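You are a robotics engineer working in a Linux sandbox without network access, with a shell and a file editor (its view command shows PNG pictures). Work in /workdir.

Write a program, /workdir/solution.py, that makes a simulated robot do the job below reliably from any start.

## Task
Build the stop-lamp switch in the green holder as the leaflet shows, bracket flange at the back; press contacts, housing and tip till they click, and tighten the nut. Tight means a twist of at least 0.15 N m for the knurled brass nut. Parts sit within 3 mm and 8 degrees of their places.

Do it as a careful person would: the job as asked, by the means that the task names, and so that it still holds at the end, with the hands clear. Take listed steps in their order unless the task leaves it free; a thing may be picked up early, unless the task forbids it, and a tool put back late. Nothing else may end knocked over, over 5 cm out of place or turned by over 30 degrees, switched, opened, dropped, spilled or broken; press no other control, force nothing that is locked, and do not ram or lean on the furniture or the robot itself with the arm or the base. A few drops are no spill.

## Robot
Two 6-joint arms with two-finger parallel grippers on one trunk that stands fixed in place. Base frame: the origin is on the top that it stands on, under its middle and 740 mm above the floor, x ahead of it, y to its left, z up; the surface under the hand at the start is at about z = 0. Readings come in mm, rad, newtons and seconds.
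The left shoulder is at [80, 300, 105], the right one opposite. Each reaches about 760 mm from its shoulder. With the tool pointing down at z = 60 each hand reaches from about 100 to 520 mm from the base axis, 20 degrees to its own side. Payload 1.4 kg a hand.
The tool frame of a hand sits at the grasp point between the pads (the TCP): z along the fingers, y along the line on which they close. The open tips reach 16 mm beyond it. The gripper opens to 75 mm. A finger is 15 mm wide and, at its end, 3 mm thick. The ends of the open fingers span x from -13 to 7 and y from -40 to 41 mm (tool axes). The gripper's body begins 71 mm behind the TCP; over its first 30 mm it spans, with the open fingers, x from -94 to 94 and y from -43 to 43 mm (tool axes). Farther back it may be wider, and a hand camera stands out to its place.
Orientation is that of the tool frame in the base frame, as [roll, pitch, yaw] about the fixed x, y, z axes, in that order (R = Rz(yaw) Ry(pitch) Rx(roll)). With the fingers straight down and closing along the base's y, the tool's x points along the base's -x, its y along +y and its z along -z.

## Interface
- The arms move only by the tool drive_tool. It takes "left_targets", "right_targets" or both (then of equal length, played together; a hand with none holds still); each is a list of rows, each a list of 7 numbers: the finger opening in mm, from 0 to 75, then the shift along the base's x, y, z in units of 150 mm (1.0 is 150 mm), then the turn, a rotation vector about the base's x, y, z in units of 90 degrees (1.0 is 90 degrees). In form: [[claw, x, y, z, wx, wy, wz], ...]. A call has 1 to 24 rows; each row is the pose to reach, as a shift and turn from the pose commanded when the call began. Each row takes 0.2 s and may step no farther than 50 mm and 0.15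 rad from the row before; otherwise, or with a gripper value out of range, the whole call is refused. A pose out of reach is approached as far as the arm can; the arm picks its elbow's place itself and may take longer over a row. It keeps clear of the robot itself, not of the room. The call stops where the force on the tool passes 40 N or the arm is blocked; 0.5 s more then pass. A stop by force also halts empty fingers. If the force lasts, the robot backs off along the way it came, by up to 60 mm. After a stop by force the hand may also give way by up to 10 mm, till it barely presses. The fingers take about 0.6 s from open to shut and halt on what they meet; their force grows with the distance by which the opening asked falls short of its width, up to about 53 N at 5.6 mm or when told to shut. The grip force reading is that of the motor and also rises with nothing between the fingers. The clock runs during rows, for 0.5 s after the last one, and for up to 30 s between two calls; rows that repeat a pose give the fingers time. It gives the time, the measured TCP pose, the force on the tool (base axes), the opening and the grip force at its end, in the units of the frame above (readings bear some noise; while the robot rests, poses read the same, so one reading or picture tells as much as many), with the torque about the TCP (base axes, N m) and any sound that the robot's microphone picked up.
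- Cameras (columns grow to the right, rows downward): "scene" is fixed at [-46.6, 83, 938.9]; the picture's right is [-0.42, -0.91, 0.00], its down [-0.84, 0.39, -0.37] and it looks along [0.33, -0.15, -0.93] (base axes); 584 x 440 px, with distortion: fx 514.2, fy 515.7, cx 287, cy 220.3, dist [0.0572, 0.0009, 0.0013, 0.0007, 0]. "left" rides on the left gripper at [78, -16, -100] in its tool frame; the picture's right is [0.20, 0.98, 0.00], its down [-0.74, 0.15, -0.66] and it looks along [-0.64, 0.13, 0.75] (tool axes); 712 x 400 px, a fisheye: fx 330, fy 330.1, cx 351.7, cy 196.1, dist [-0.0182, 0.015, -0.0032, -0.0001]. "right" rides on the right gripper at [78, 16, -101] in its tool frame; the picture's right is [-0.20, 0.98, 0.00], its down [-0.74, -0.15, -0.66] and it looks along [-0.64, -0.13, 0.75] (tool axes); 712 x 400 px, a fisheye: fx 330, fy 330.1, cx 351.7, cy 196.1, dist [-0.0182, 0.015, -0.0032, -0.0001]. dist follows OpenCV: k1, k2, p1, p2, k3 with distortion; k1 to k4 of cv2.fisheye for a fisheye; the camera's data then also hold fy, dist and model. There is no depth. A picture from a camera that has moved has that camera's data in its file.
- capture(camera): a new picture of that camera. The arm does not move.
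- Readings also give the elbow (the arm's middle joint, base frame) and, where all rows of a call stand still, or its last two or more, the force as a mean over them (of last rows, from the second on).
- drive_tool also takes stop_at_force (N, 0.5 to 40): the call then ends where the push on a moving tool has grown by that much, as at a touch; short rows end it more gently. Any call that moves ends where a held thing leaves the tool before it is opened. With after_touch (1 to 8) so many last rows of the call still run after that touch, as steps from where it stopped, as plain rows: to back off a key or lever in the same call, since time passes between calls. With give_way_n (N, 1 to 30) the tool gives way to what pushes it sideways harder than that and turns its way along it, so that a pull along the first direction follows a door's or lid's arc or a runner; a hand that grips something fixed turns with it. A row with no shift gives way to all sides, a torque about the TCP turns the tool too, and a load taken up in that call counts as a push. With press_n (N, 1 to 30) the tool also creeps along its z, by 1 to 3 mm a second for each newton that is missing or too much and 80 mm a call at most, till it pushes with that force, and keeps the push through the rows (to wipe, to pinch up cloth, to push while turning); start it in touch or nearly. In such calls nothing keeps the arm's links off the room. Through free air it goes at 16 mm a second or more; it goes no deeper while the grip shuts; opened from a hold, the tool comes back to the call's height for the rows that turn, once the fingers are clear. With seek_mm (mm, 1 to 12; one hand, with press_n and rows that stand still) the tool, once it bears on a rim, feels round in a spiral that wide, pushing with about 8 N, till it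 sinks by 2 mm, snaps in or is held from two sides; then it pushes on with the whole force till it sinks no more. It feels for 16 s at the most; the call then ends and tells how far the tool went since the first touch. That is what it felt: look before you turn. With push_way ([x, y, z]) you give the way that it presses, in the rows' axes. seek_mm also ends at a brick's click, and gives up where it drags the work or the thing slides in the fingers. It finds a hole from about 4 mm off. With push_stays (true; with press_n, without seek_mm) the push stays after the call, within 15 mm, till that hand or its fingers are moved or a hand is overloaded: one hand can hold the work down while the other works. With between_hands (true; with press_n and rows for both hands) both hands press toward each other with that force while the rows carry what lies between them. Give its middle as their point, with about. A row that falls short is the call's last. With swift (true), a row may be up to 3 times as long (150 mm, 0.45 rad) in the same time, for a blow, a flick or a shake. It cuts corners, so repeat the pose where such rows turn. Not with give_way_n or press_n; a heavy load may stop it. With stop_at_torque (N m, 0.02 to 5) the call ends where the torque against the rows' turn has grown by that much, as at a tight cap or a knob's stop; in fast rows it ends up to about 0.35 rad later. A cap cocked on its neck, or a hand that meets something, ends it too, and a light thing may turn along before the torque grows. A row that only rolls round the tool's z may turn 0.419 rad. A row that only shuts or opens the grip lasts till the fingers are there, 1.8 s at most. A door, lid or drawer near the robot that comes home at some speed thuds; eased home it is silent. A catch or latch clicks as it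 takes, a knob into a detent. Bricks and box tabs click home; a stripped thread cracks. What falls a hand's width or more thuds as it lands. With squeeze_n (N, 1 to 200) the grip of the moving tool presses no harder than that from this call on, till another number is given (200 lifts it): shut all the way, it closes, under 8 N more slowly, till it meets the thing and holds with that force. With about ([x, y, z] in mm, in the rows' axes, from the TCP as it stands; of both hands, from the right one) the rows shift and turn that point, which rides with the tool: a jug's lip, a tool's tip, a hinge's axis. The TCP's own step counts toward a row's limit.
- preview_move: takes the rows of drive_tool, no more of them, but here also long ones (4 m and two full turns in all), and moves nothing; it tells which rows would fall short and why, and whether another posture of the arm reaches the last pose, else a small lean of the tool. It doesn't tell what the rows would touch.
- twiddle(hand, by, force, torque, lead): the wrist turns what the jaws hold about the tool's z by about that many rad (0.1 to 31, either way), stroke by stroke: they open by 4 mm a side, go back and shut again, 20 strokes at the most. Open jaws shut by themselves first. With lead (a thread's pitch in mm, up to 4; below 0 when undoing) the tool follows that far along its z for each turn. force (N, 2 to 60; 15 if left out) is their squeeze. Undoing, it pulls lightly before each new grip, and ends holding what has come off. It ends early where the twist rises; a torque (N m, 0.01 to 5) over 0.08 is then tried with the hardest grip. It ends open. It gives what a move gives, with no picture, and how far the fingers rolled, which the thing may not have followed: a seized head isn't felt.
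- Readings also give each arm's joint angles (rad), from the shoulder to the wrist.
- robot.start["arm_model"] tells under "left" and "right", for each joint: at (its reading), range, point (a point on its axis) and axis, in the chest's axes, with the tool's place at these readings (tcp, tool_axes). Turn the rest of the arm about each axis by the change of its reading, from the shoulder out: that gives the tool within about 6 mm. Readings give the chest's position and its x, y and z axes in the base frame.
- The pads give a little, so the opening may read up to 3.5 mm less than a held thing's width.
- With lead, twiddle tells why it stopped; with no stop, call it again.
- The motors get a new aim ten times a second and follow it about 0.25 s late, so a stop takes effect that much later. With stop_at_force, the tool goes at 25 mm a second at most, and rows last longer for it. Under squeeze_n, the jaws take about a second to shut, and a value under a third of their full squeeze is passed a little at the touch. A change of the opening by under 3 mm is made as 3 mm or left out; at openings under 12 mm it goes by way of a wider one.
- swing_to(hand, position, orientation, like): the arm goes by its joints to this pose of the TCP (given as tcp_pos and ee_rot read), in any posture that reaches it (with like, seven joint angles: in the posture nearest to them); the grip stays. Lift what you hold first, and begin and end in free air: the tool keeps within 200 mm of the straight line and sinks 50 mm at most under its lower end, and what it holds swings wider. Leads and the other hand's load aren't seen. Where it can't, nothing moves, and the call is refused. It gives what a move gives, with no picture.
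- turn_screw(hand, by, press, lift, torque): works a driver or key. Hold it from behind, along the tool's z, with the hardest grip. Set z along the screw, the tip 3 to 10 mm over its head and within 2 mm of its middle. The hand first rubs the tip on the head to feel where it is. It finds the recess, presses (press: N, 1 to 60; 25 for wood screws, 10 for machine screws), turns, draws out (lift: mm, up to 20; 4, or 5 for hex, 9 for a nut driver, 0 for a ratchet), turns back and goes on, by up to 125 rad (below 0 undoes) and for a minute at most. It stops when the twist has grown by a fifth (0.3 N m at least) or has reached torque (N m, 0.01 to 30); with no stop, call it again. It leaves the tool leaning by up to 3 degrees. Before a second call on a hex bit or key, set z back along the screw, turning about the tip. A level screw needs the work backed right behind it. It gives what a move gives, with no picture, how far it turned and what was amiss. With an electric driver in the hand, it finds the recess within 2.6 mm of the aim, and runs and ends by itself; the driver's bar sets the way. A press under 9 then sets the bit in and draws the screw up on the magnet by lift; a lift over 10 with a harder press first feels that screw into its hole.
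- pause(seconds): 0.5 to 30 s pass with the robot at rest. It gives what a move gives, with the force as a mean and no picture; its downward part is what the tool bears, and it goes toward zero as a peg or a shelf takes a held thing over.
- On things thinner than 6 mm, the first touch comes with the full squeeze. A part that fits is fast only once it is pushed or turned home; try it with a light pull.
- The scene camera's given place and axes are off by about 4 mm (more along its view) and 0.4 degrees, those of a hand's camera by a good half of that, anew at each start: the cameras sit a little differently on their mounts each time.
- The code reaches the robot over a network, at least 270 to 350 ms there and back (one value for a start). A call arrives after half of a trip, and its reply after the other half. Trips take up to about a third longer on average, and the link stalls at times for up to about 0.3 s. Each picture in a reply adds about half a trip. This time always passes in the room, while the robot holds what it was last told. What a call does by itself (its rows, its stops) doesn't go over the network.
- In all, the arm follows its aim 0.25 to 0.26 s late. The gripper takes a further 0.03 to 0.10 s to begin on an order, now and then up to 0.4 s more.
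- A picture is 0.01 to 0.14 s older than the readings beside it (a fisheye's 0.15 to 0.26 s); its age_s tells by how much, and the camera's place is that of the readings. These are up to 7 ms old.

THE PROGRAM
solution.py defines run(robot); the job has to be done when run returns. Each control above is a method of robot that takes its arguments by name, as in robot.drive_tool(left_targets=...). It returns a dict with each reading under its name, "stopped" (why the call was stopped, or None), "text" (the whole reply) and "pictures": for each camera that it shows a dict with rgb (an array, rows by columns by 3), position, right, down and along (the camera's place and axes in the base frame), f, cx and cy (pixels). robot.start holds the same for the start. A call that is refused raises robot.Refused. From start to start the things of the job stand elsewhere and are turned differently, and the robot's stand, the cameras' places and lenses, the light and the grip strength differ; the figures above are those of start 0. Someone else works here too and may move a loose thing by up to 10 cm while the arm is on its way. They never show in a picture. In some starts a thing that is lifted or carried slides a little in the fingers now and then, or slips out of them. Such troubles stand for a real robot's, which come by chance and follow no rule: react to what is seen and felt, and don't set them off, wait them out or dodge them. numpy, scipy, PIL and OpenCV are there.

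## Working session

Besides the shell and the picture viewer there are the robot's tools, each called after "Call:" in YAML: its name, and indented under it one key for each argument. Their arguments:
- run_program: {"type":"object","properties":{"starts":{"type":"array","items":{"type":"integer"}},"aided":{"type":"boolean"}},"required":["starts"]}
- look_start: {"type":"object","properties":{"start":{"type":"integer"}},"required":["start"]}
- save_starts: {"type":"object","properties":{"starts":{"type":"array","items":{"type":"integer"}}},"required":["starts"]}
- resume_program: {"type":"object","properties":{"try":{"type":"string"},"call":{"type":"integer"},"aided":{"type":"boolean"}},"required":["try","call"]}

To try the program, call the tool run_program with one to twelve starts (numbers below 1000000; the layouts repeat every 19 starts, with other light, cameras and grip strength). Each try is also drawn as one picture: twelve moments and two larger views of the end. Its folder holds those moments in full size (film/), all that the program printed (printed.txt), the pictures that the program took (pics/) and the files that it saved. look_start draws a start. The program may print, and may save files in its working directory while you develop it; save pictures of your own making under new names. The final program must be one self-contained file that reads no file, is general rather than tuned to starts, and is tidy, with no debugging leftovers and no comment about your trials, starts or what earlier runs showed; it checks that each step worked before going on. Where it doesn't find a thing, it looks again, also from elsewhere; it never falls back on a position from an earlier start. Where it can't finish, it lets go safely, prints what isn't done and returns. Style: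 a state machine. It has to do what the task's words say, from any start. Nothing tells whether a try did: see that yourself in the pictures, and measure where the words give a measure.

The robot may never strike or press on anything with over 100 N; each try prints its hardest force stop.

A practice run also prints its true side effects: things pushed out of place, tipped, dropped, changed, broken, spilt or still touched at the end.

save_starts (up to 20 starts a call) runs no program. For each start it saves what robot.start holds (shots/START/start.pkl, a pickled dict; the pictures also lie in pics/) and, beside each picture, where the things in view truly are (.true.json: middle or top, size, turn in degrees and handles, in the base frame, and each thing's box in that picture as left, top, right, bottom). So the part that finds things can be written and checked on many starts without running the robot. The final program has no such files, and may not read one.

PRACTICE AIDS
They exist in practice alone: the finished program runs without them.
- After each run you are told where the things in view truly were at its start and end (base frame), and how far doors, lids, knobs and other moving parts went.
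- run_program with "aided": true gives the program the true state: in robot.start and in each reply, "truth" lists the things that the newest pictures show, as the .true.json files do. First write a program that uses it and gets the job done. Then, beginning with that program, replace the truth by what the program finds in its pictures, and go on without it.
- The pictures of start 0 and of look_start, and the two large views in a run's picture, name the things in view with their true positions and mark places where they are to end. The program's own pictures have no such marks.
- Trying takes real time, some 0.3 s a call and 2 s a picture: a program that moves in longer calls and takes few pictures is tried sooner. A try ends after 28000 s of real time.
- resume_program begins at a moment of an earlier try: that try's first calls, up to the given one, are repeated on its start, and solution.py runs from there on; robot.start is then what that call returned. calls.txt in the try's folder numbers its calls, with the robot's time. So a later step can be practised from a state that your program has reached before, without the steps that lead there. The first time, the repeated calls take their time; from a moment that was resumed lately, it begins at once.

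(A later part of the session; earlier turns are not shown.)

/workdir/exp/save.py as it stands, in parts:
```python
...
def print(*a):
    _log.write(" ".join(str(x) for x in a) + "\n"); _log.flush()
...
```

Call:
run_program:
  starts: [69,79,71,77,78]

```text
start 69: the program ran to its end; ended at 0 s after 0 calls; force stops 0; side effects: none; picture: runs/038_start69/film.png
truly, at the start (base frame, mm): white terminal base middle [412.0, -338.0, 14.0], turned -111.0 degrees; steel spring middle [354.0, -29.0, 7.0], turned 130.0 degrees; yellow slider middle [321.0, -331.0, 8.0], turned 30.0 degrees; black plunger middle [231.0, 70.0, 20.0], turned 156.0 degrees; pedal bracket middle [187.0, -355.0, 2.0], turned 166.0 degrees; steel washer middle [266.0, -323.0, 6.0], turned -100.0 degrees; blue switch housing middle [200.0, -88.0, 26.0], turned 157.0 degrees; knurled brass nut middle [368.0, -225.0, 5.0], turned 160.0 degrees; red rubber tip middle [324.0, -67.0, 6.0], turned -127.0 degrees; fifth switch plunger middle [405.0, 186.0, 31.0], slid to 0.0 (shut 0.0, open 8.0); white door switch middle [402.0, 187.0, 8.0], turned -20.0 degrees; leaflet middle [557.0, 330.0, 133.0], turned -90.0 degrees; third switch plunger middle [325.0, 186.0, 31.0], slid to 0.0 (shut 0.0, open 8.0); white door switch middle [322.0, 187.0, 8.0], turned -20.0 degrees; leaflet middle [560.0, -181.0, 133.0], turned -94.0 degrees; sixth switch plunger middle [406.0, 125.0, 31.0], slid to 0.0 (shut 0.0, open 8.0)
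truly, at the end (base frame, mm): white terminal base middle [412.0, -338.0, 14.0], turned -111.0 degrees; steel spring middle [354.0, -29.0, 7.0], turned 130.0 degrees; yellow slider middle [321.0, -331.0, 8.0], turned 30.0 degrees; black plunger middle [231.0, 70.0, 20.0], turned 156.0 degrees; pedal bracket middle [187.0, -355.0, 2.0], turned 166.0 degrees; steel washer middle [266.0, -323.0, 6.0], turned -100.0 degrees; blue switch housing middle [200.0, -88.0, 26.0], turned 157.0 degrees; knurled brass nut middle [368.0, -225.0, 5.0], turned 160.0 degrees; red rubber tip middle [324.0, -67.0, 6.0], turned -127.0 degrees; fifth switch plunger middle [405.0, 186.0, 31.0], slid to 0.0 (shut 0.0, open 8.0); white door switch middle [402.0, 187.0, 8.0], turned -20.0 degrees; leaflet middle [557.0, 330.0, 133.0], turned -90.0 degrees; third switch plunger middle [325.0, 186.0, 31.0], slid to 0.0 (shut 0.0, open 8.0); white door switch middle [322.0, 187.0, 8.0], turned -20.0 degrees; leaflet middle [560.0, -181.0, 133.0], turned -94.0 degrees; sixth switch plunger middle [406.0, 125.0, 31.0], slid to 0.0 (shut 0.0, open 8.0)
truly, parts that move: fifth switch plunger slides from 0 (shut) to 8 (open) mm: 0 at the start, 0 to 0 on the way, 0 at the end; third switch plunger slides from 0 (shut) to 8 (open) mm: 0 at the start, 0 to 0 on the way, 0 at the end; sixth switch plunger slides from 0 (shut) to 8 (open) mm: 0 at the start, 0 to 0 on the way, 0 at the end
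Traceback (most recent call last):
  File "solution.py", line 3197, in run
    job.run()
    ~~~~~~~^^
  File "solution.py", line 2399, in run
    checkpoint(self, state)  # dev
    ~~~~~~~~~~^^^^^^^^^^^^^
  File "solution.py", line 3170, in checkpoint
    if Dev.stop and Dev.stop(name, Dev.state): raise Done()
                    ~~~~~~~~^^^^^^^^^^^^^^^^^
  File "<string>", line 4, in stop
NameError: name '_seen' is not defined

start 79: the program ran to its end; ended at 0 s after 0 calls; force stops 0; side effects: none; picture: runs/038_start79/film.png
truly, at the start (base frame, mm): white terminal base middle [186.0, -186.0, 14.0], turned -16.0 degrees; steel spring middle [255.0, -49.0, 7.0], turned -43.0 degrees; yellow slider middle [213.0, 143.0, 8.0], turned 58.0 degrees; black plunger middle [409.0, -145.0, 20.0], turned -74.0 degrees; pedal bracket middle [321.0, 13.0, 2.0], turned -171.0 degrees; steel washer middle [261.0, -227.0, 6.0], turned -88.0 degrees; brass contact middle [263.0, 97.0, 20.0], turned -90.0 degrees; brass contact middle [263.0, 59.0, 20.0], turned -90.0 degrees; blue switch housing middle [390.0, 104.0, 26.0], turned -85.0 degrees; knurled brass nut middle [314.0, -338.0, 5.0], turned 99.0 degrees; red rubber tip middle [334.0, 101.0, 6.0], turned 12.0 degrees; fifth switch plunger middle [405.0, 286.0, 31.0], slid to 0.0 (shut 0.0, open 8.0); white door switch middle [402.0, 287.0, 8.0], turned -20.0 degrees; sixth switch plunger middle [406.0, 225.0, 31.0], slid to 0.0 (shut 0.0, open 8.0); third switch plunger middle [325.0, 286.0, 31.0], slid to 0.0 (shut 0.0, open 8.0); white door switch middle [402.0, 224.0, 8.0], turned 7.0 degrees
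truly, at the end (base frame, mm): white terminal base middle [186.0, -186.0, 14.0], turned -16.0 degrees; steel spring middle [255.0, -49.0, 7.0], turned -43.0 degrees; yellow slider middle [213.0, 143.0, 8.0], turned 58.0 degrees; black plunger middle [409.0, -145.0, 20.0], turned -74.0 degrees; pedal bracket middle [321.0, 13.0, 2.0], turned -171.0 degrees; steel washer middle [261.0, -227.0, 6.0], turned -88.0 degrees; brass contact middle [263.0, 97.0, 20.0], turned -90.0 degrees; brass contact middle [263.0, 59.0, 20.0], turned -90.0 degrees; blue switch housing middle [390.0, 104.0, 26.0], turned -85.0 degrees; knurled brass nut middle [314.0, -338.0, 5.0], turned 99.0 degrees; red rubber tip middle [334.0, 101.0, 6.0], turned 12.0 degrees; fifth switch plunger middle [405.0, 286.0, 31.0], slid to 0.0 (shut 0.0, open 8.0); white door switch middle [402.0, 287.0, 8.0], turned -20.0 degrees; sixth switch plunger middle [406.0, 225.0, 31.0], slid to 0.0 (shut 0.0, open 8.0); third switch plunger middle [325.0, 286.0, 31.0], slid to 0.0 (shut 0.0, open 8.0); white door switch middle [402.0, 224.0, 8.0], turned 7.0 degrees
truly, parts that move: fifth switch plunger slides from 0 (shut) to 8 (open) mm: 0 at the start, 0 to 0 on the way, 0 at the end; sixth switch plunger slides from 0 (shut) to 8 (open) mm: 0 at the start, 0 to 0 on the way, 0 at the end; third switch plunger slides from 0 (shut) to 8 (open) mm: 0 at the start, 0 to 0 on the way, 0 at the end
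Traceback (most recent call last):
  File "solution.py", line 3197, in run
    job.run()
    ~~~~~~~^^
  File "solution.py", line 2399, in run
    checkpoint(self, state)  # dev
    ~~~~~~~~~~^^^^^^^^^^^^^
  File "solution.py", line 3170, in checkpoint
    if Dev.stop and Dev.stop(name, Dev.state): raise Done()
                    ~~~~~~~~^^^^^^^^^^^^^^^^^
  File "<string>", line 4, in stop
NameError: name '_seen' is not defined

start 71: the program ran to its end; ended at 0 s after 0 calls; force stops 0; side effects: none; picture: runs/038_start71/film.png
truly, at the start (base frame, mm): white terminal base middle [196.0, -19.0, 14.0], turned -27.0 degrees; steel spring middle [311.0, -238.0, 7.0], turned -58.0 degrees; yellow slider middle [368.0, -140.0, 8.0], turned -44.0 degrees; black plunger middle [222.0, -242.0, 20.0], turned 126.0 degrees; pedal bracket middle [266.0, -135.0, 4.0], turned 51.0 degrees; steel washer middle [270.0, -228.0, 6.0], turned -96.0 degrees; brass contact middle [263.0, 97.0, 20.0], turned -90.0 degrees; blue switch housing middle [365.0, -252.0, 26.0], turned 124.0 degrees; knurled brass nut middle [386.0, 9.0, 5.0], turned 6.0 degrees; red rubber tip middle [332.0, -170.0, 6.0], turned 63.0 degrees; fifth switch plunger middle [405.0, 286.0, 31.0], slid to 0.0 (shut 0.0, open 8.0); white door switch middle [402.0, 287.0, 8.0], turned -20.0 degrees; sixth switch plunger middle [406.0, 225.0, 31.0], slid to 0.0 (shut 0.0, open 8.0); third switch plunger middle [325.0, 286.0, 31.0], slid to 0.0 (shut 0.0, open 8.0); white door switch middle [402.0, 224.0, 8.0], turned 7.0 degrees; white door switch middle [322.0, 287.0, 8.0], turned -20.0 degrees
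truly, at the end (base frame, mm): white terminal base middle [196.0, -19.0, 14.0], turned -27.0 degrees; steel spring middle [311.0, -238.0, 7.0], turned -58.0 degrees; yellow slider middle [368.0, -140.0, 8.0], turned -44.0 degrees; black plunger middle [222.0, -242.0, 20.0], turned 126.0 degrees; pedal bracket middle [266.0, -135.0, 4.0], turned 51.0 degrees; steel washer middle [270.0, -228.0, 6.0], turned -96.0 degrees; brass contact middle [263.0, 97.0, 20.0], turned -90.0 degrees; blue switch housing middle [365.0, -252.0, 26.0], turned 124.0 degrees; knurled brass nut middle [386.0, 9.0, 5.0], turned 6.0 degrees; red rubber tip middle [332.0, -170.0, 6.0], turned 63.0 degrees; fifth switch plunger middle [405.0, 286.0, 31.0], slid to 0.0 (shut 0.0, open 8.0); white door switch middle [402.0, 287.0, 8.0], turned -20.0 degrees; sixth switch plunger middle [406.0, 225.0, 31.0], slid to 0.0 (shut 0.0, open 8.0); third switch plunger middle [325.0, 286.0, 31.0], slid to 0.0 (shut 0.0, open 8.0); white door switch middle [402.0, 224.0, 8.0], turned 7.0 degrees; white door switch middle [322.0, 287.0, 8.0], turned -20.0 degrees
truly, parts that move: fifth switch plunger slides from 0 (shut) to 8 (open) mm: 0 at the start, 0 to 0 on the way, 0 at the end; sixth switch plunger slides from 0 (shut) to 8 (open) mm: 0 at the start, 0 to 0 on the way, 0 at the end; third switch plunger slides from 0 (shut) to 8 (open) mm: 0 at the start, 0 to 0 on the way, 0 at the end
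Traceback (most recent call last):
  File "solution.py", line 3197, in run
    job.run()
    ~~~~~~~^^
  File "solution.py", line 2399, in run
    checkpoint(self, state)  # dev
    ~~~~~~~~~~^^^^^^^^^^^^^
  File "solution.py", line 3170, in checkpoint
    if Dev.stop and Dev.stop(name, Dev.state): raise Done()
                    ~~~~~~~~^^^^^^^^^^^^^^^^^
  File "<string>", line 4, in stop
NameError: name '_seen' is not defined

start 77: the program ran to its end; ended at 0 s after 0 calls; force stops 0; side effects: none; picture: runs/038_start77/film.png
truly, at the start (base frame, mm): white terminal base middle [363.0, -43.0, 14.0], turned 69.0 degrees; steel spring middle [358.0, 44.0, 7.0], turned 178.0 degrees; yellow slider middle [410.0, 160.0, 8.0], turned -40.0 degrees; black plunger middle [309.0, -36.0, 28.0], turned -43.0 degrees; pedal bracket middle [106.0, -115.0, 2.0], turned 40.0 degrees; steel washer middle [270.0, -228.0, 6.0], turned -99.0 degrees; brass contact middle [263.0, 97.0, 20.0], turned -90.0 degrees; blue switch housing middle [247.0, -88.0, 26.0], turned -145.0 degrees; knurled brass nut middle [326.0, -176.0, 5.0], turned 153.0 degrees; red rubber tip middle [317.0, -325.0, 6.0], turned 109.0 degrees; fifth switch plunger middle [405.0, 286.0, 31.0], slid to 0.0 (shut 0.0, open 8.0); white door switch middle [402.0, 287.0, 8.0], turned -20.0 degrees; sixth switch plunger middle [406.0, 225.0, 31.0], slid to 0.0 (shut 0.0, open 8.0); third switch plunger middle [325.0, 286.0, 31.0], slid to 0.0 (shut 0.0, open 8.0); white door switch middle [402.0, 224.0, 8.0], turned 7.0 degrees; white door switch middle [322.0, 287.0, 8.0], turned -20.0 degrees
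truly, at the end (base frame, mm): white terminal base middle [363.0, -43.0, 14.0], turned 69.0 degrees; steel spring middle [358.0, 44.0, 7.0], turned 178.0 degrees; yellow slider middle [410.0, 160.0, 8.0], turned -40.0 degrees; black plunger middle [309.0, -36.0, 28.0], turned -43.0 degrees; pedal bracket middle [106.0, -115.0, 2.0], turned 40.0 degrees; steel washer middle [270.0, -228.0, 6.0], turned -99.0 degrees; brass contact middle [263.0, 97.0, 20.0], turned -90.0 degrees; blue switch housing middle [247.0, -88.0, 26.0], turned -145.0 degrees; knurled brass nut middle [326.0, -176.0, 5.0], turned 153.0 degrees; red rubber tip middle [317.0, -325.0, 6.0], turned 109.0 degrees; fifth switch plunger middle [405.0, 286.0, 31.0], slid to 0.0 (shut 0.0, open 8.0); white door switch middle [402.0, 287.0, 8.0], turned -20.0 degrees; sixth switch plunger middle [406.0, 225.0, 31.0], slid to 0.0 (shut 0.0, open 8.0); third switch plunger middle [325.0, 286.0, 31.0], slid to 0.0 (shut 0.0, open 8.0); white door switch middle [402.0, 224.0, 8.0], turned 7.0 degrees; white door switch middle [322.0, 287.0, 8.0], turned -20.0 degrees
truly, parts that move: fifth switch plunger slides from 0 (shut) to 8 (open) mm: 0 at the start, 0 to 0 on the way, 0 at the end; sixth switch plunger slides from 0 (shut) to 8 (open) mm: 0 at the start, 0 to 0 on the way, 0 at the end; third switch plunger slides from 0 (shut) to 8 (open) mm: 0 at the start, 0 to 0 on the way, 0 at the end
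Traceback (most recent call last):
  File "solution.py", line 3197, in run
    job.run()
    ~~~~~~~^^
  File "solution.py", line 2399, in run
    checkpoint(self, state)  # dev
    ~~~~~~~~~~^^^^^^^^^^^^^
  File "solution.py", line 3170, in checkpoint
    if Dev.stop and Dev.stop(name, Dev.state): raise Done()
                    ~~~~~~~~^^^^^^^^^^^^^^^^^
  File "<string>", line 4, in stop
NameError: name '_seen' is not defined

start 78: the program ran to its end; ended at 0 s after 0 calls; force stops 0; side effects: none; picture: runs/038_start78/film.png
truly, at the start (base frame, mm): white terminal base middle [392.0, -111.0, 14.0], turned 80.0 degrees; steel spring middle [425.0, 156.0, 7.0], turned 83.0 degrees; yellow slider middle [355.0, -7.0, 8.0], turned -172.0 degrees; black plunger middle [351.0, 110.0, 20.0], turned -56.0 degrees; pedal bracket middle [211.0, -85.0, 2.0], turned 139.0 degrees; steel washer middle [267.0, -226.0, 6.0], turned -91.0 degrees; brass contact middle [263.0, 97.0, 20.0], turned -90.0 degrees; blue switch housing middle [260.0, -80.0, 26.0], turned 94.0 degrees; knurled brass nut middle [333.0, -313.0, 5.0], turned 168.0 degrees; red rubber tip middle [154.0, -129.0, 6.0], turned -37.0 degrees; fifth switch plunger middle [405.0, 286.0, 31.0], slid to 0.0 (shut 0.0, open 8.0); white door switch middle [402.0, 287.0, 8.0], turned -20.0 degrees; sixth switch plunger middle [406.0, 225.0, 31.0], slid to 0.0 (shut 0.0, open 8.0); third switch plunger middle [325.0, 286.0, 31.0], slid to 0.0 (shut 0.0, open 8.0); white door switch middle [402.0, 224.0, 8.0], turned 7.0 degrees; white door switch middle [322.0, 287.0, 8.0], turned -20.0 degrees
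truly, at the end (base frame, mm): white terminal base middle [392.0, -111.0, 14.0], turned 80.0 degrees; steel spring middle [425.0, 156.0, 7.0], turned 83.0 degrees; yellow slider middle [355.0, -7.0, 8.0], turned -172.0 degrees; black plunger middle [351.0, 110.0, 20.0], turned -56.0 degrees; pedal bracket middle [211.0, -85.0, 2.0], turned 139.0 degrees; steel washer middle [267.0, -226.0, 6.0], turned -91.0 degrees; brass contact middle [263.0, 97.0, 20.0], turned -90.0 degrees; blue switch housing middle [260.0, -80.0, 26.0], turned 94.0 degrees; knurled brass nut middle [333.0, -313.0, 5.0], turned 168.0 degrees; red rubber tip middle [154.0, -129.0, 6.0], turned -37.0 degrees; fifth switch plunger middle [405.0, 286.0, 31.0], slid to 0.0 (shut 0.0, open 8.0); white door switch middle [402.0, 287.0, 8.0], turned -20.0 degrees; sixth switch plunger middle [406.0, 225.0, 31.0], slid to 0.0 (shut 0.0, open 8.0); third switch plunger middle [325.0, 286.0, 31.0], slid to 0.0 (shut 0.0, open 8.0); white door switch middle [402.0, 224.0, 8.0], turned 7.0 degrees; white door switch middle [322.0, 287.0, 8.0], turned -20.0 degrees
truly, parts that move: fifth switch plunger slides from 0 (shut) to 8 (open) mm: 0 at the start, 0 to 0 on the way, 0 at the end; sixth switch plunger slides from 0 (shut) to 8 (open) mm: 0 at the start, 0 to 0 on the way, 0 at the end; third switch plunger slides from 0 (shut) to 8 (open) mm: 0 at the start, 0 to 0 on the way, 0 at the end
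Traceback (most recent call last):
  File "solution.py", line 3197, in run
    job.run()
    ~~~~~~~^^
  File "solution.py", line 2399, in run
    checkpoint(self, state)  # dev
    ~~~~~~~~~~^^^^^^^^^^^^^
  File "solution.py", line 3170, in checkpoint
    if Dev.stop and Dev.stop(name, Dev.state): raise Done()
                    ~~~~~~~~^^^^^^^^^^^^^^^^^
  File "<string>", line 4, in stop
NameError: name '_seen' is not defined
```

```bash
cd /workdir && rm -rf runs/038_* && cat > exp/cfg.py <<'EOF'
def stop(name, state, seen=[]):
    if name == "spring" and state == "recover": seen.append(1)
    return name == "slider" or len(seen) > 1
EOF
python3 -c "
cfg={}; exec(open('/workdir/exp/cfg.py').read(), {}, cfg); print(cfg['stop']('base','find'))"
```

```text
False
```

Call:
run_program:
  starts: [69,79,71,77]

```text
start 69: the program ran to its end; ended at 486 s after 263 calls; force stops 0; side effects: none; picture: runs/039_start69/film.png
truly, at the start (base frame, mm): white terminal base middle [412.0, -338.0, 14.0], turned -111.0 degrees; steel spring middle [354.0, -29.0, 7.0], turned 130.0 degrees; yellow slider middle [321.0, -331.0, 8.0], turned 30.0 degrees; black plunger middle [231.0, 70.0, 20.0], turned 156.0 degrees; pedal bracket middle [187.0, -355.0, 2.0], turned 166.0 degrees; steel washer middle [266.0, -323.0, 6.0], turned -100.0 degrees; blue switch housing middle [200.0, -88.0, 26.0], turned 157.0 degrees; knurled brass nut middle [368.0, -225.0, 5.0], turned 160.0 degrees; red rubber tip middle [324.0, -67.0, 6.0], turned -127.0 degrees; fifth switch plunger middle [405.0, 186.0, 31.0], slid to 0.0 (shut 0.0, open 8.0); white door switch middle [402.0, 187.0, 8.0], turned -20.0 degrees; leaflet middle [557.0, 330.0, 133.0],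 turned -90.0 degrees; third switch plunger middle [325.0, 186.0, 31.0], slid to 0.0 (shut 0.0, open 8.0); white door switch middle [322.0, 187.0, 8.0], turned -20.0 degrees; leaflet middle [560.0, -181.0, 133.0], turned -94.0 degrees; sixth switch plunger middle [406.0, 125.0, 31.0], slid to 0.0 (shut 0.0, open 8.0)
truly, at the end (base frame, mm): white terminal base middle [318.0, -180.0, 25.0], turned 90.0 degrees; steel spring middle [318.0, -179.0, 36.0], turned 0.0 degrees; yellow slider middle [321.0, -331.0, 8.0], turned 30.0 degrees; pedal bracket middle [187.0, -355.0, 2.0], turned 166.0 degrees; steel washer middle [266.0, -323.0, 6.0], turned -100.0 degrees; brass contact middle [318.0, -171.0, 29.0], turned 93.0 degrees; brass contact middle [318.0, -189.0, 29.0], turned 87.0 degrees; blue switch housing middle [200.0, -88.0, 26.0], turned 157.0 degrees; knurled brass nut middle [368.0, -225.0, 5.0], turned 160.0 degrees; red rubber tip middle [324.0, -67.0, 6.0], turned -127.0 degrees; leaflet middle [560.0, -181.0, 133.0], turned -94.0 degrees; fourth switch plunger middle [326.0, 124.0, 31.0], slid to 0.0 (shut 0.0, open 8.0); white door switch middle [322.0, 124.0, 8.0], turned -4.0 degrees; sixth switch plunger middle [406.0, 125.0, 31.0], slid to 0.0 (shut 0.0, open 8.0); white door switch middle [402.0, 124.0, 8.0], turned 7.0 degrees; third switch plunger middle [325.0, 186.0, 31.0], slid to 0.0 (shut 0.0, open 8.0)
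truly, parts that move: fifth switch plunger slides from 0 (shut) to 8 (open) mm: 0 at the start, 0 to 0 on the way, 0 at the end; third switch plunger slides from 0 (shut) to 8 (open) mm: 0 at the start, 0 to 0 on the way, 0 at the end; sixth switch plunger slides from 0 (shut) to 8 (open) mm: 0 at the start, 0 to 0 on the way, 0 at the end; first switch plunger slides from 0 (shut) to 8 (open) mm: 0 at the start, 0 to 0 on the way, 0 at the end; second switch plunger slides from 0 (shut) to 8 (open) mm: 0 at the start, 0 to 0 on the way, 0 at the end; fourth switch plunger slides from 0 (shut) to 8 (open) mm: 0 at the start, 0 to 0 on the way, 0 at the end

start 79: the program ran to its end; ended at 709 s after 378 calls; force stops 0; side effects: sl contact is still touched; sl spring is still touched; picture: runs/039_start79/film.png
truly, at the start (base frame, mm): white terminal base middle [186.0, -186.0, 14.0], turned -16.0 degrees; steel spring middle [255.0, -49.0, 7.0], turned -43.0 degrees; yellow slider middle [213.0, 143.0, 8.0], turned 58.0 degrees; black plunger middle [409.0, -145.0, 20.0], turned -74.0 degrees; pedal bracket middle [321.0, 13.0, 2.0], turned -171.0 degrees; steel washer middle [261.0, -227.0, 6.0], turned -88.0 degrees; brass contact middle [263.0, 97.0, 20.0], turned -90.0 degrees; brass contact middle [263.0, 59.0, 20.0], turned -90.0 degrees; blue switch housing middle [390.0, 104.0, 26.0], turned -85.0 degrees; knurled brass nut middle [314.0, -338.0, 5.0], turned 99.0 degrees; red rubber tip middle [334.0, 101.0, 6.0], turned 12.0 degrees; fifth switch plunger middle [405.0, 286.0, 31.0], slid to 0.0 (shut 0.0, open 8.0); white door switch middle [402.0, 287.0, 8.0], turned -20.0 degrees; sixth switch plunger middle [406.0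, 225.0, 31.0], slid to 0.0 (shut 0.0, open 8.0); third switch plunger middle [325.0, 286.0, 31.0], slid to 0.0 (shut 0.0, open 8.0); white door switch middle [402.0, 224.0, 8.0], turned 7.0 degrees
truly, at the end (base frame, mm): white terminal base middle [318.0, -80.0, 25.0], turned 90.0 degrees; steel spring middle [316.0, -80.0, 47.0], turned -25.0 degrees; yellow slider middle [213.0, 143.0, 8.0], turned 58.0 degrees; black plunger middle [409.0, -145.0, 20.0], turned -74.0 degrees; pedal bracket middle [321.0, 13.0, 2.0], turned -171.0 degrees; steel washer middle [261.0, -227.0, 6.0], turned -88.0 degrees; brass contact middle [318.0, -71.0, 29.0], turned -90.0 degrees; brass contact middle [318.0, -89.0, 29.0], turned -90.0 degrees; blue switch housing middle [390.0, 104.0, 26.0], turned -85.0 degrees; knurled brass nut middle [314.0, -338.0, 5.0], turned 99.0 degrees; red rubber tip middle [334.0, 101.0, 6.0], turned 12.0 degrees; fourth switch plunger middle [326.0, 224.0, 31.0], slid to 0.0 (shut 0.0, open 8.0); white door switch middle [322.0, 224.0, 8.0], turned -4.0 degrees; sixth switch plunger middle [406.0, 225.0, 31.0], slid to 0.0 (shut 0.0, open 8.0); white door switch middle [402.0, 224.0, 8.0], turned 7.0 degrees; white door switch middle [242.0, 224.0, 8.0], turned 1.0 degrees
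truly, parts that move: fifth switch plunger slides from 0 (shut) to 8 (open) mm: 0 at the start, 0 to 0 on the way, 0 at the end; sixth switch plunger slides from 0 (shut) to 8 (open) mm: 0 at the start, 0 to 0 on the way, 0 at the end; third switch plunger slides from 0 (shut) to 8 (open) mm: 0 at the start, 0 to 0 on the way, 0 at the end; first switch plunger slides from 0 (shut) to 8 (open) mm: 0 at the start, 0 to 0 on the way, 0 at the end; second switch plunger slides from 0 (shut) to 8 (open) mm: 0 at the start, 0 to 0 on the way, 0 at the end; fourth switch plunger slides from 0 (shut) to 8 (open) mm: 0 at the start, 0 to 0 on the way, 0 at the end
spring: it isn't where it was
spring: it jams at the entry

start 71: the program ran to its end; ended at 871 s after 462 calls; force stops 1, the hardest at 40 N; side effects: none; picture: runs/039_start71/film.png
truly, at the start (base frame, mm): white terminal base middle [196.0, -19.0, 14.0], turned -27.0 degrees; steel spring middle [311.0, -238.0, 7.0], turned -58.0 degrees; yellow slider middle [368.0, -140.0, 8.0], turned -44.0 degrees; black plunger middle [222.0, -242.0, 20.0], turned 126.0 degrees; pedal bracket middle [266.0, -135.0, 4.0], turned 51.0 degrees; steel washer middle [270.0, -228.0, 6.0], turned -96.0 degrees; brass contact middle [263.0, 97.0, 20.0], turned -90.0 degrees; blue switch housing middle [365.0, -252.0, 26.0], turned 124.0 degrees; knurled brass nut middle [386.0, 9.0, 5.0], turned 6.0 degrees; red rubber tip middle [332.0, -170.0, 6.0], turned 63.0 degrees; fifth switch plunger middle [405.0, 286.0, 31.0], slid to 0.0 (shut 0.0, open 8.0); white door switch middle [402.0, 287.0, 8.0], turned -20.0 degrees; sixth switch plunger middle [406.0, 225.0, 31.0], slid to 0.0 (shut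 0.0, open 8.0); third switch plunger middle [325.0, 286.0, 31.0], slid to 0.0 (shut 0.0, open 8.0); white door switch middle [402.0, 224.0, 8.0], turned 7.0 degrees; white door switch middle [322.0, 287.0, 8.0], turned -20.0 degrees
truly, at the end (base frame, mm): white terminal base middle [318.0, -80.0, 25.0], turned 90.0 degrees; steel spring middle [318.0, -80.0, 36.0], turned -101.0 degrees; yellow slider middle [368.0, -140.0, 8.0], turned -44.0 degrees; black plunger middle [222.0, -242.0, 20.0], turned 126.0 degrees; pedal bracket middle [266.0, -135.0, 4.0], turned 51.0 degrees; steel washer middle [270.0, -228.0, 6.0], turned -96.0 degrees; brass contact middle [318.0, -71.0, 29.0], turned -90.0 degrees; brass contact middle [318.0, -89.0, 29.0], turned -93.0 degrees; blue switch housing middle [365.0, -252.0, 26.0], turned 124.0 degrees; knurled brass nut middle [386.0, 9.0, 5.0], turned 6.0 degrees; red rubber tip middle [332.0, -170.0, 6.0], turned 63.0 degrees; fourth switch plunger middle [326.0, 224.0, 31.0], slid to 0.0 (shut 0.0, open 8.0); white door switch middle [322.0, 224.0, 8.0], turned -4.0 degrees; sixth switch plunger middle [406.0, 225.0, 31.0], slid to 0.0 (shut 0.0, open 8.0); white door switch middle [402.0, 224.0, 8.0], turned 7.0 degrees; white door switch middle [242.0, 224.0, 8.0], turned 1.0 degrees
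truly, parts that move: fifth switch plunger slides from 0 (shut) to 8 (open) mm: 0 at the start, 0 to 0 on the way, 0 at the end; sixth switch plunger slides from 0 (shut) to 8 (open) mm: 0 at the start, 0 to 0 on the way, 0 at the end; third switch plunger slides from 0 (shut) to 8 (open) mm: 0 at the start, 0 to 0 on the way, 0 at the end; first switch plunger slides from 0 (shut) to 8 (open) mm: 0 at the start, 0 to 0 on the way, 0 at the end; second switch plunger slides from 0 (shut) to 8 (open) mm: 0 at the start, 0 to 0 on the way, 0 at the end; fourth switch plunger slides from 0 (shut) to 8 (open) mm: 0 at the start, 0 to 0 on the way, 0 at the end
spring: stopped in row 1 (right hand): the force on the tool passed its limit at 40 N (the readings are from after the stop); the commanded pose is now the measured one

start 77: the program ran to its end; ended at 451 s after 253 calls; force stops 0; side effects: none; picture: runs/039_start77/film.png
truly, at the start (base frame, mm): white terminal base middle [363.0, -43.0, 14.0], turned 69.0 degrees; steel spring middle [358.0, 44.0, 7.0], turned 178.0 degrees; yellow slider middle [410.0, 160.0, 8.0], turned -40.0 degrees; black plunger middle [309.0, -36.0, 28.0], turned -43.0 degrees; pedal bracket middle [106.0, -115.0, 2.0], turned 40.0 degrees; steel washer middle [270.0, -228.0, 6.0], turned -99.0 degrees; brass contact middle [263.0, 97.0, 20.0], turned -90.0 degrees; blue switch housing middle [247.0, -88.0, 26.0], turned -145.0 degrees; knurled brass nut middle [326.0, -176.0, 5.0], turned 153.0 degrees; red rubber tip middle [317.0, -325.0, 6.0], turned 109.0 degrees; fifth switch plunger middle [405.0, 286.0, 31.0], slid to 0.0 (shut 0.0, open 8.0); white door switch middle [402.0, 287.0, 8.0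], turned -20.0 degrees; sixth switch plunger middle [406.0, 225.0, 31.0], slid to 0.0 (shut 0.0, open 8.0); third switch plunger middle [325.0, 286.0, 31.0], slid to 0.0 (shut 0.0, open 8.0); white door switch middle [402.0, 224.0, 8.0], turned 7.0 degrees; white door switch middle [322.0, 287.0, 8.0], turned -20.0 degrees
truly, at the end (base frame, mm): white terminal base middle [318.0, -80.0, 25.0], turned 89.0 degrees; steel spring middle [318.0, -80.0, 36.0], turned 122.0 degrees; yellow slider middle [410.0, 160.0, 8.0], turned -40.0 degrees; black plunger middle [309.0, -36.0, 28.0], turned -43.0 degrees; pedal bracket middle [106.0, -115.0, 2.0], turned 40.0 degrees; steel washer middle [270.0, -228.0, 6.0], turned -99.0 degrees; brass contact middle [318.0, -71.0, 29.0], turned -91.0 degrees; brass contact middle [318.0, -89.0, 29.0], turned -92.0 degrees; blue switch housing middle [247.0, -88.0, 26.0], turned -145.0 degrees; knurled brass nut middle [326.0, -176.0, 5.0], turned 153.0 degrees; second switch plunger middle [246.0, 224.0, 31.0], slid to 0.0 (shut 0.0, open 8.0); white door switch middle [242.0, 224.0, 8.0], turned 1.0 degrees; leaflet middle [566.0, -91.0, 133.0], turned -102.0 degrees; fourth switch plunger middle [326.0, 224.0, 31.0], slid to 0.0 (shut 0.0, open 8.0); white door switch middle [322.0, 224.0, 8.0], turned -4.0 degrees; first switch plunger middle [246.0, 289.0, 31.0], slid to 0.0 (shut 0.0, open 8.0)
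truly, parts that move: fifth switch plunger slides from 0 (shut) to 8 (open) mm: 0 at the start, 0 to 0 on the way, 0 at the end; sixth switch plunger slides from 0 (shut) to 8 (open) mm: 0 at the start, 0 to 0 on the way, 0 at the end; third switch plunger slides from 0 (shut) to 8 (open) mm: 0 at the start, 0 to 0 on the way, 0 at the end; first switch plunger slides from 0 (shut) to 8 (open) mm: 0 at the start, 0 to 0 on the way, 0 at the end; second switch plunger slides from 0 (shut) to 8 (open) mm: 0 at the start, 0 to 0 on the way, 0 at the end; fourth switch plunger slides from 0 (shut) to 8 (open) mm: 0 at the start, 0 to 0 on the way, 0 at the end
```

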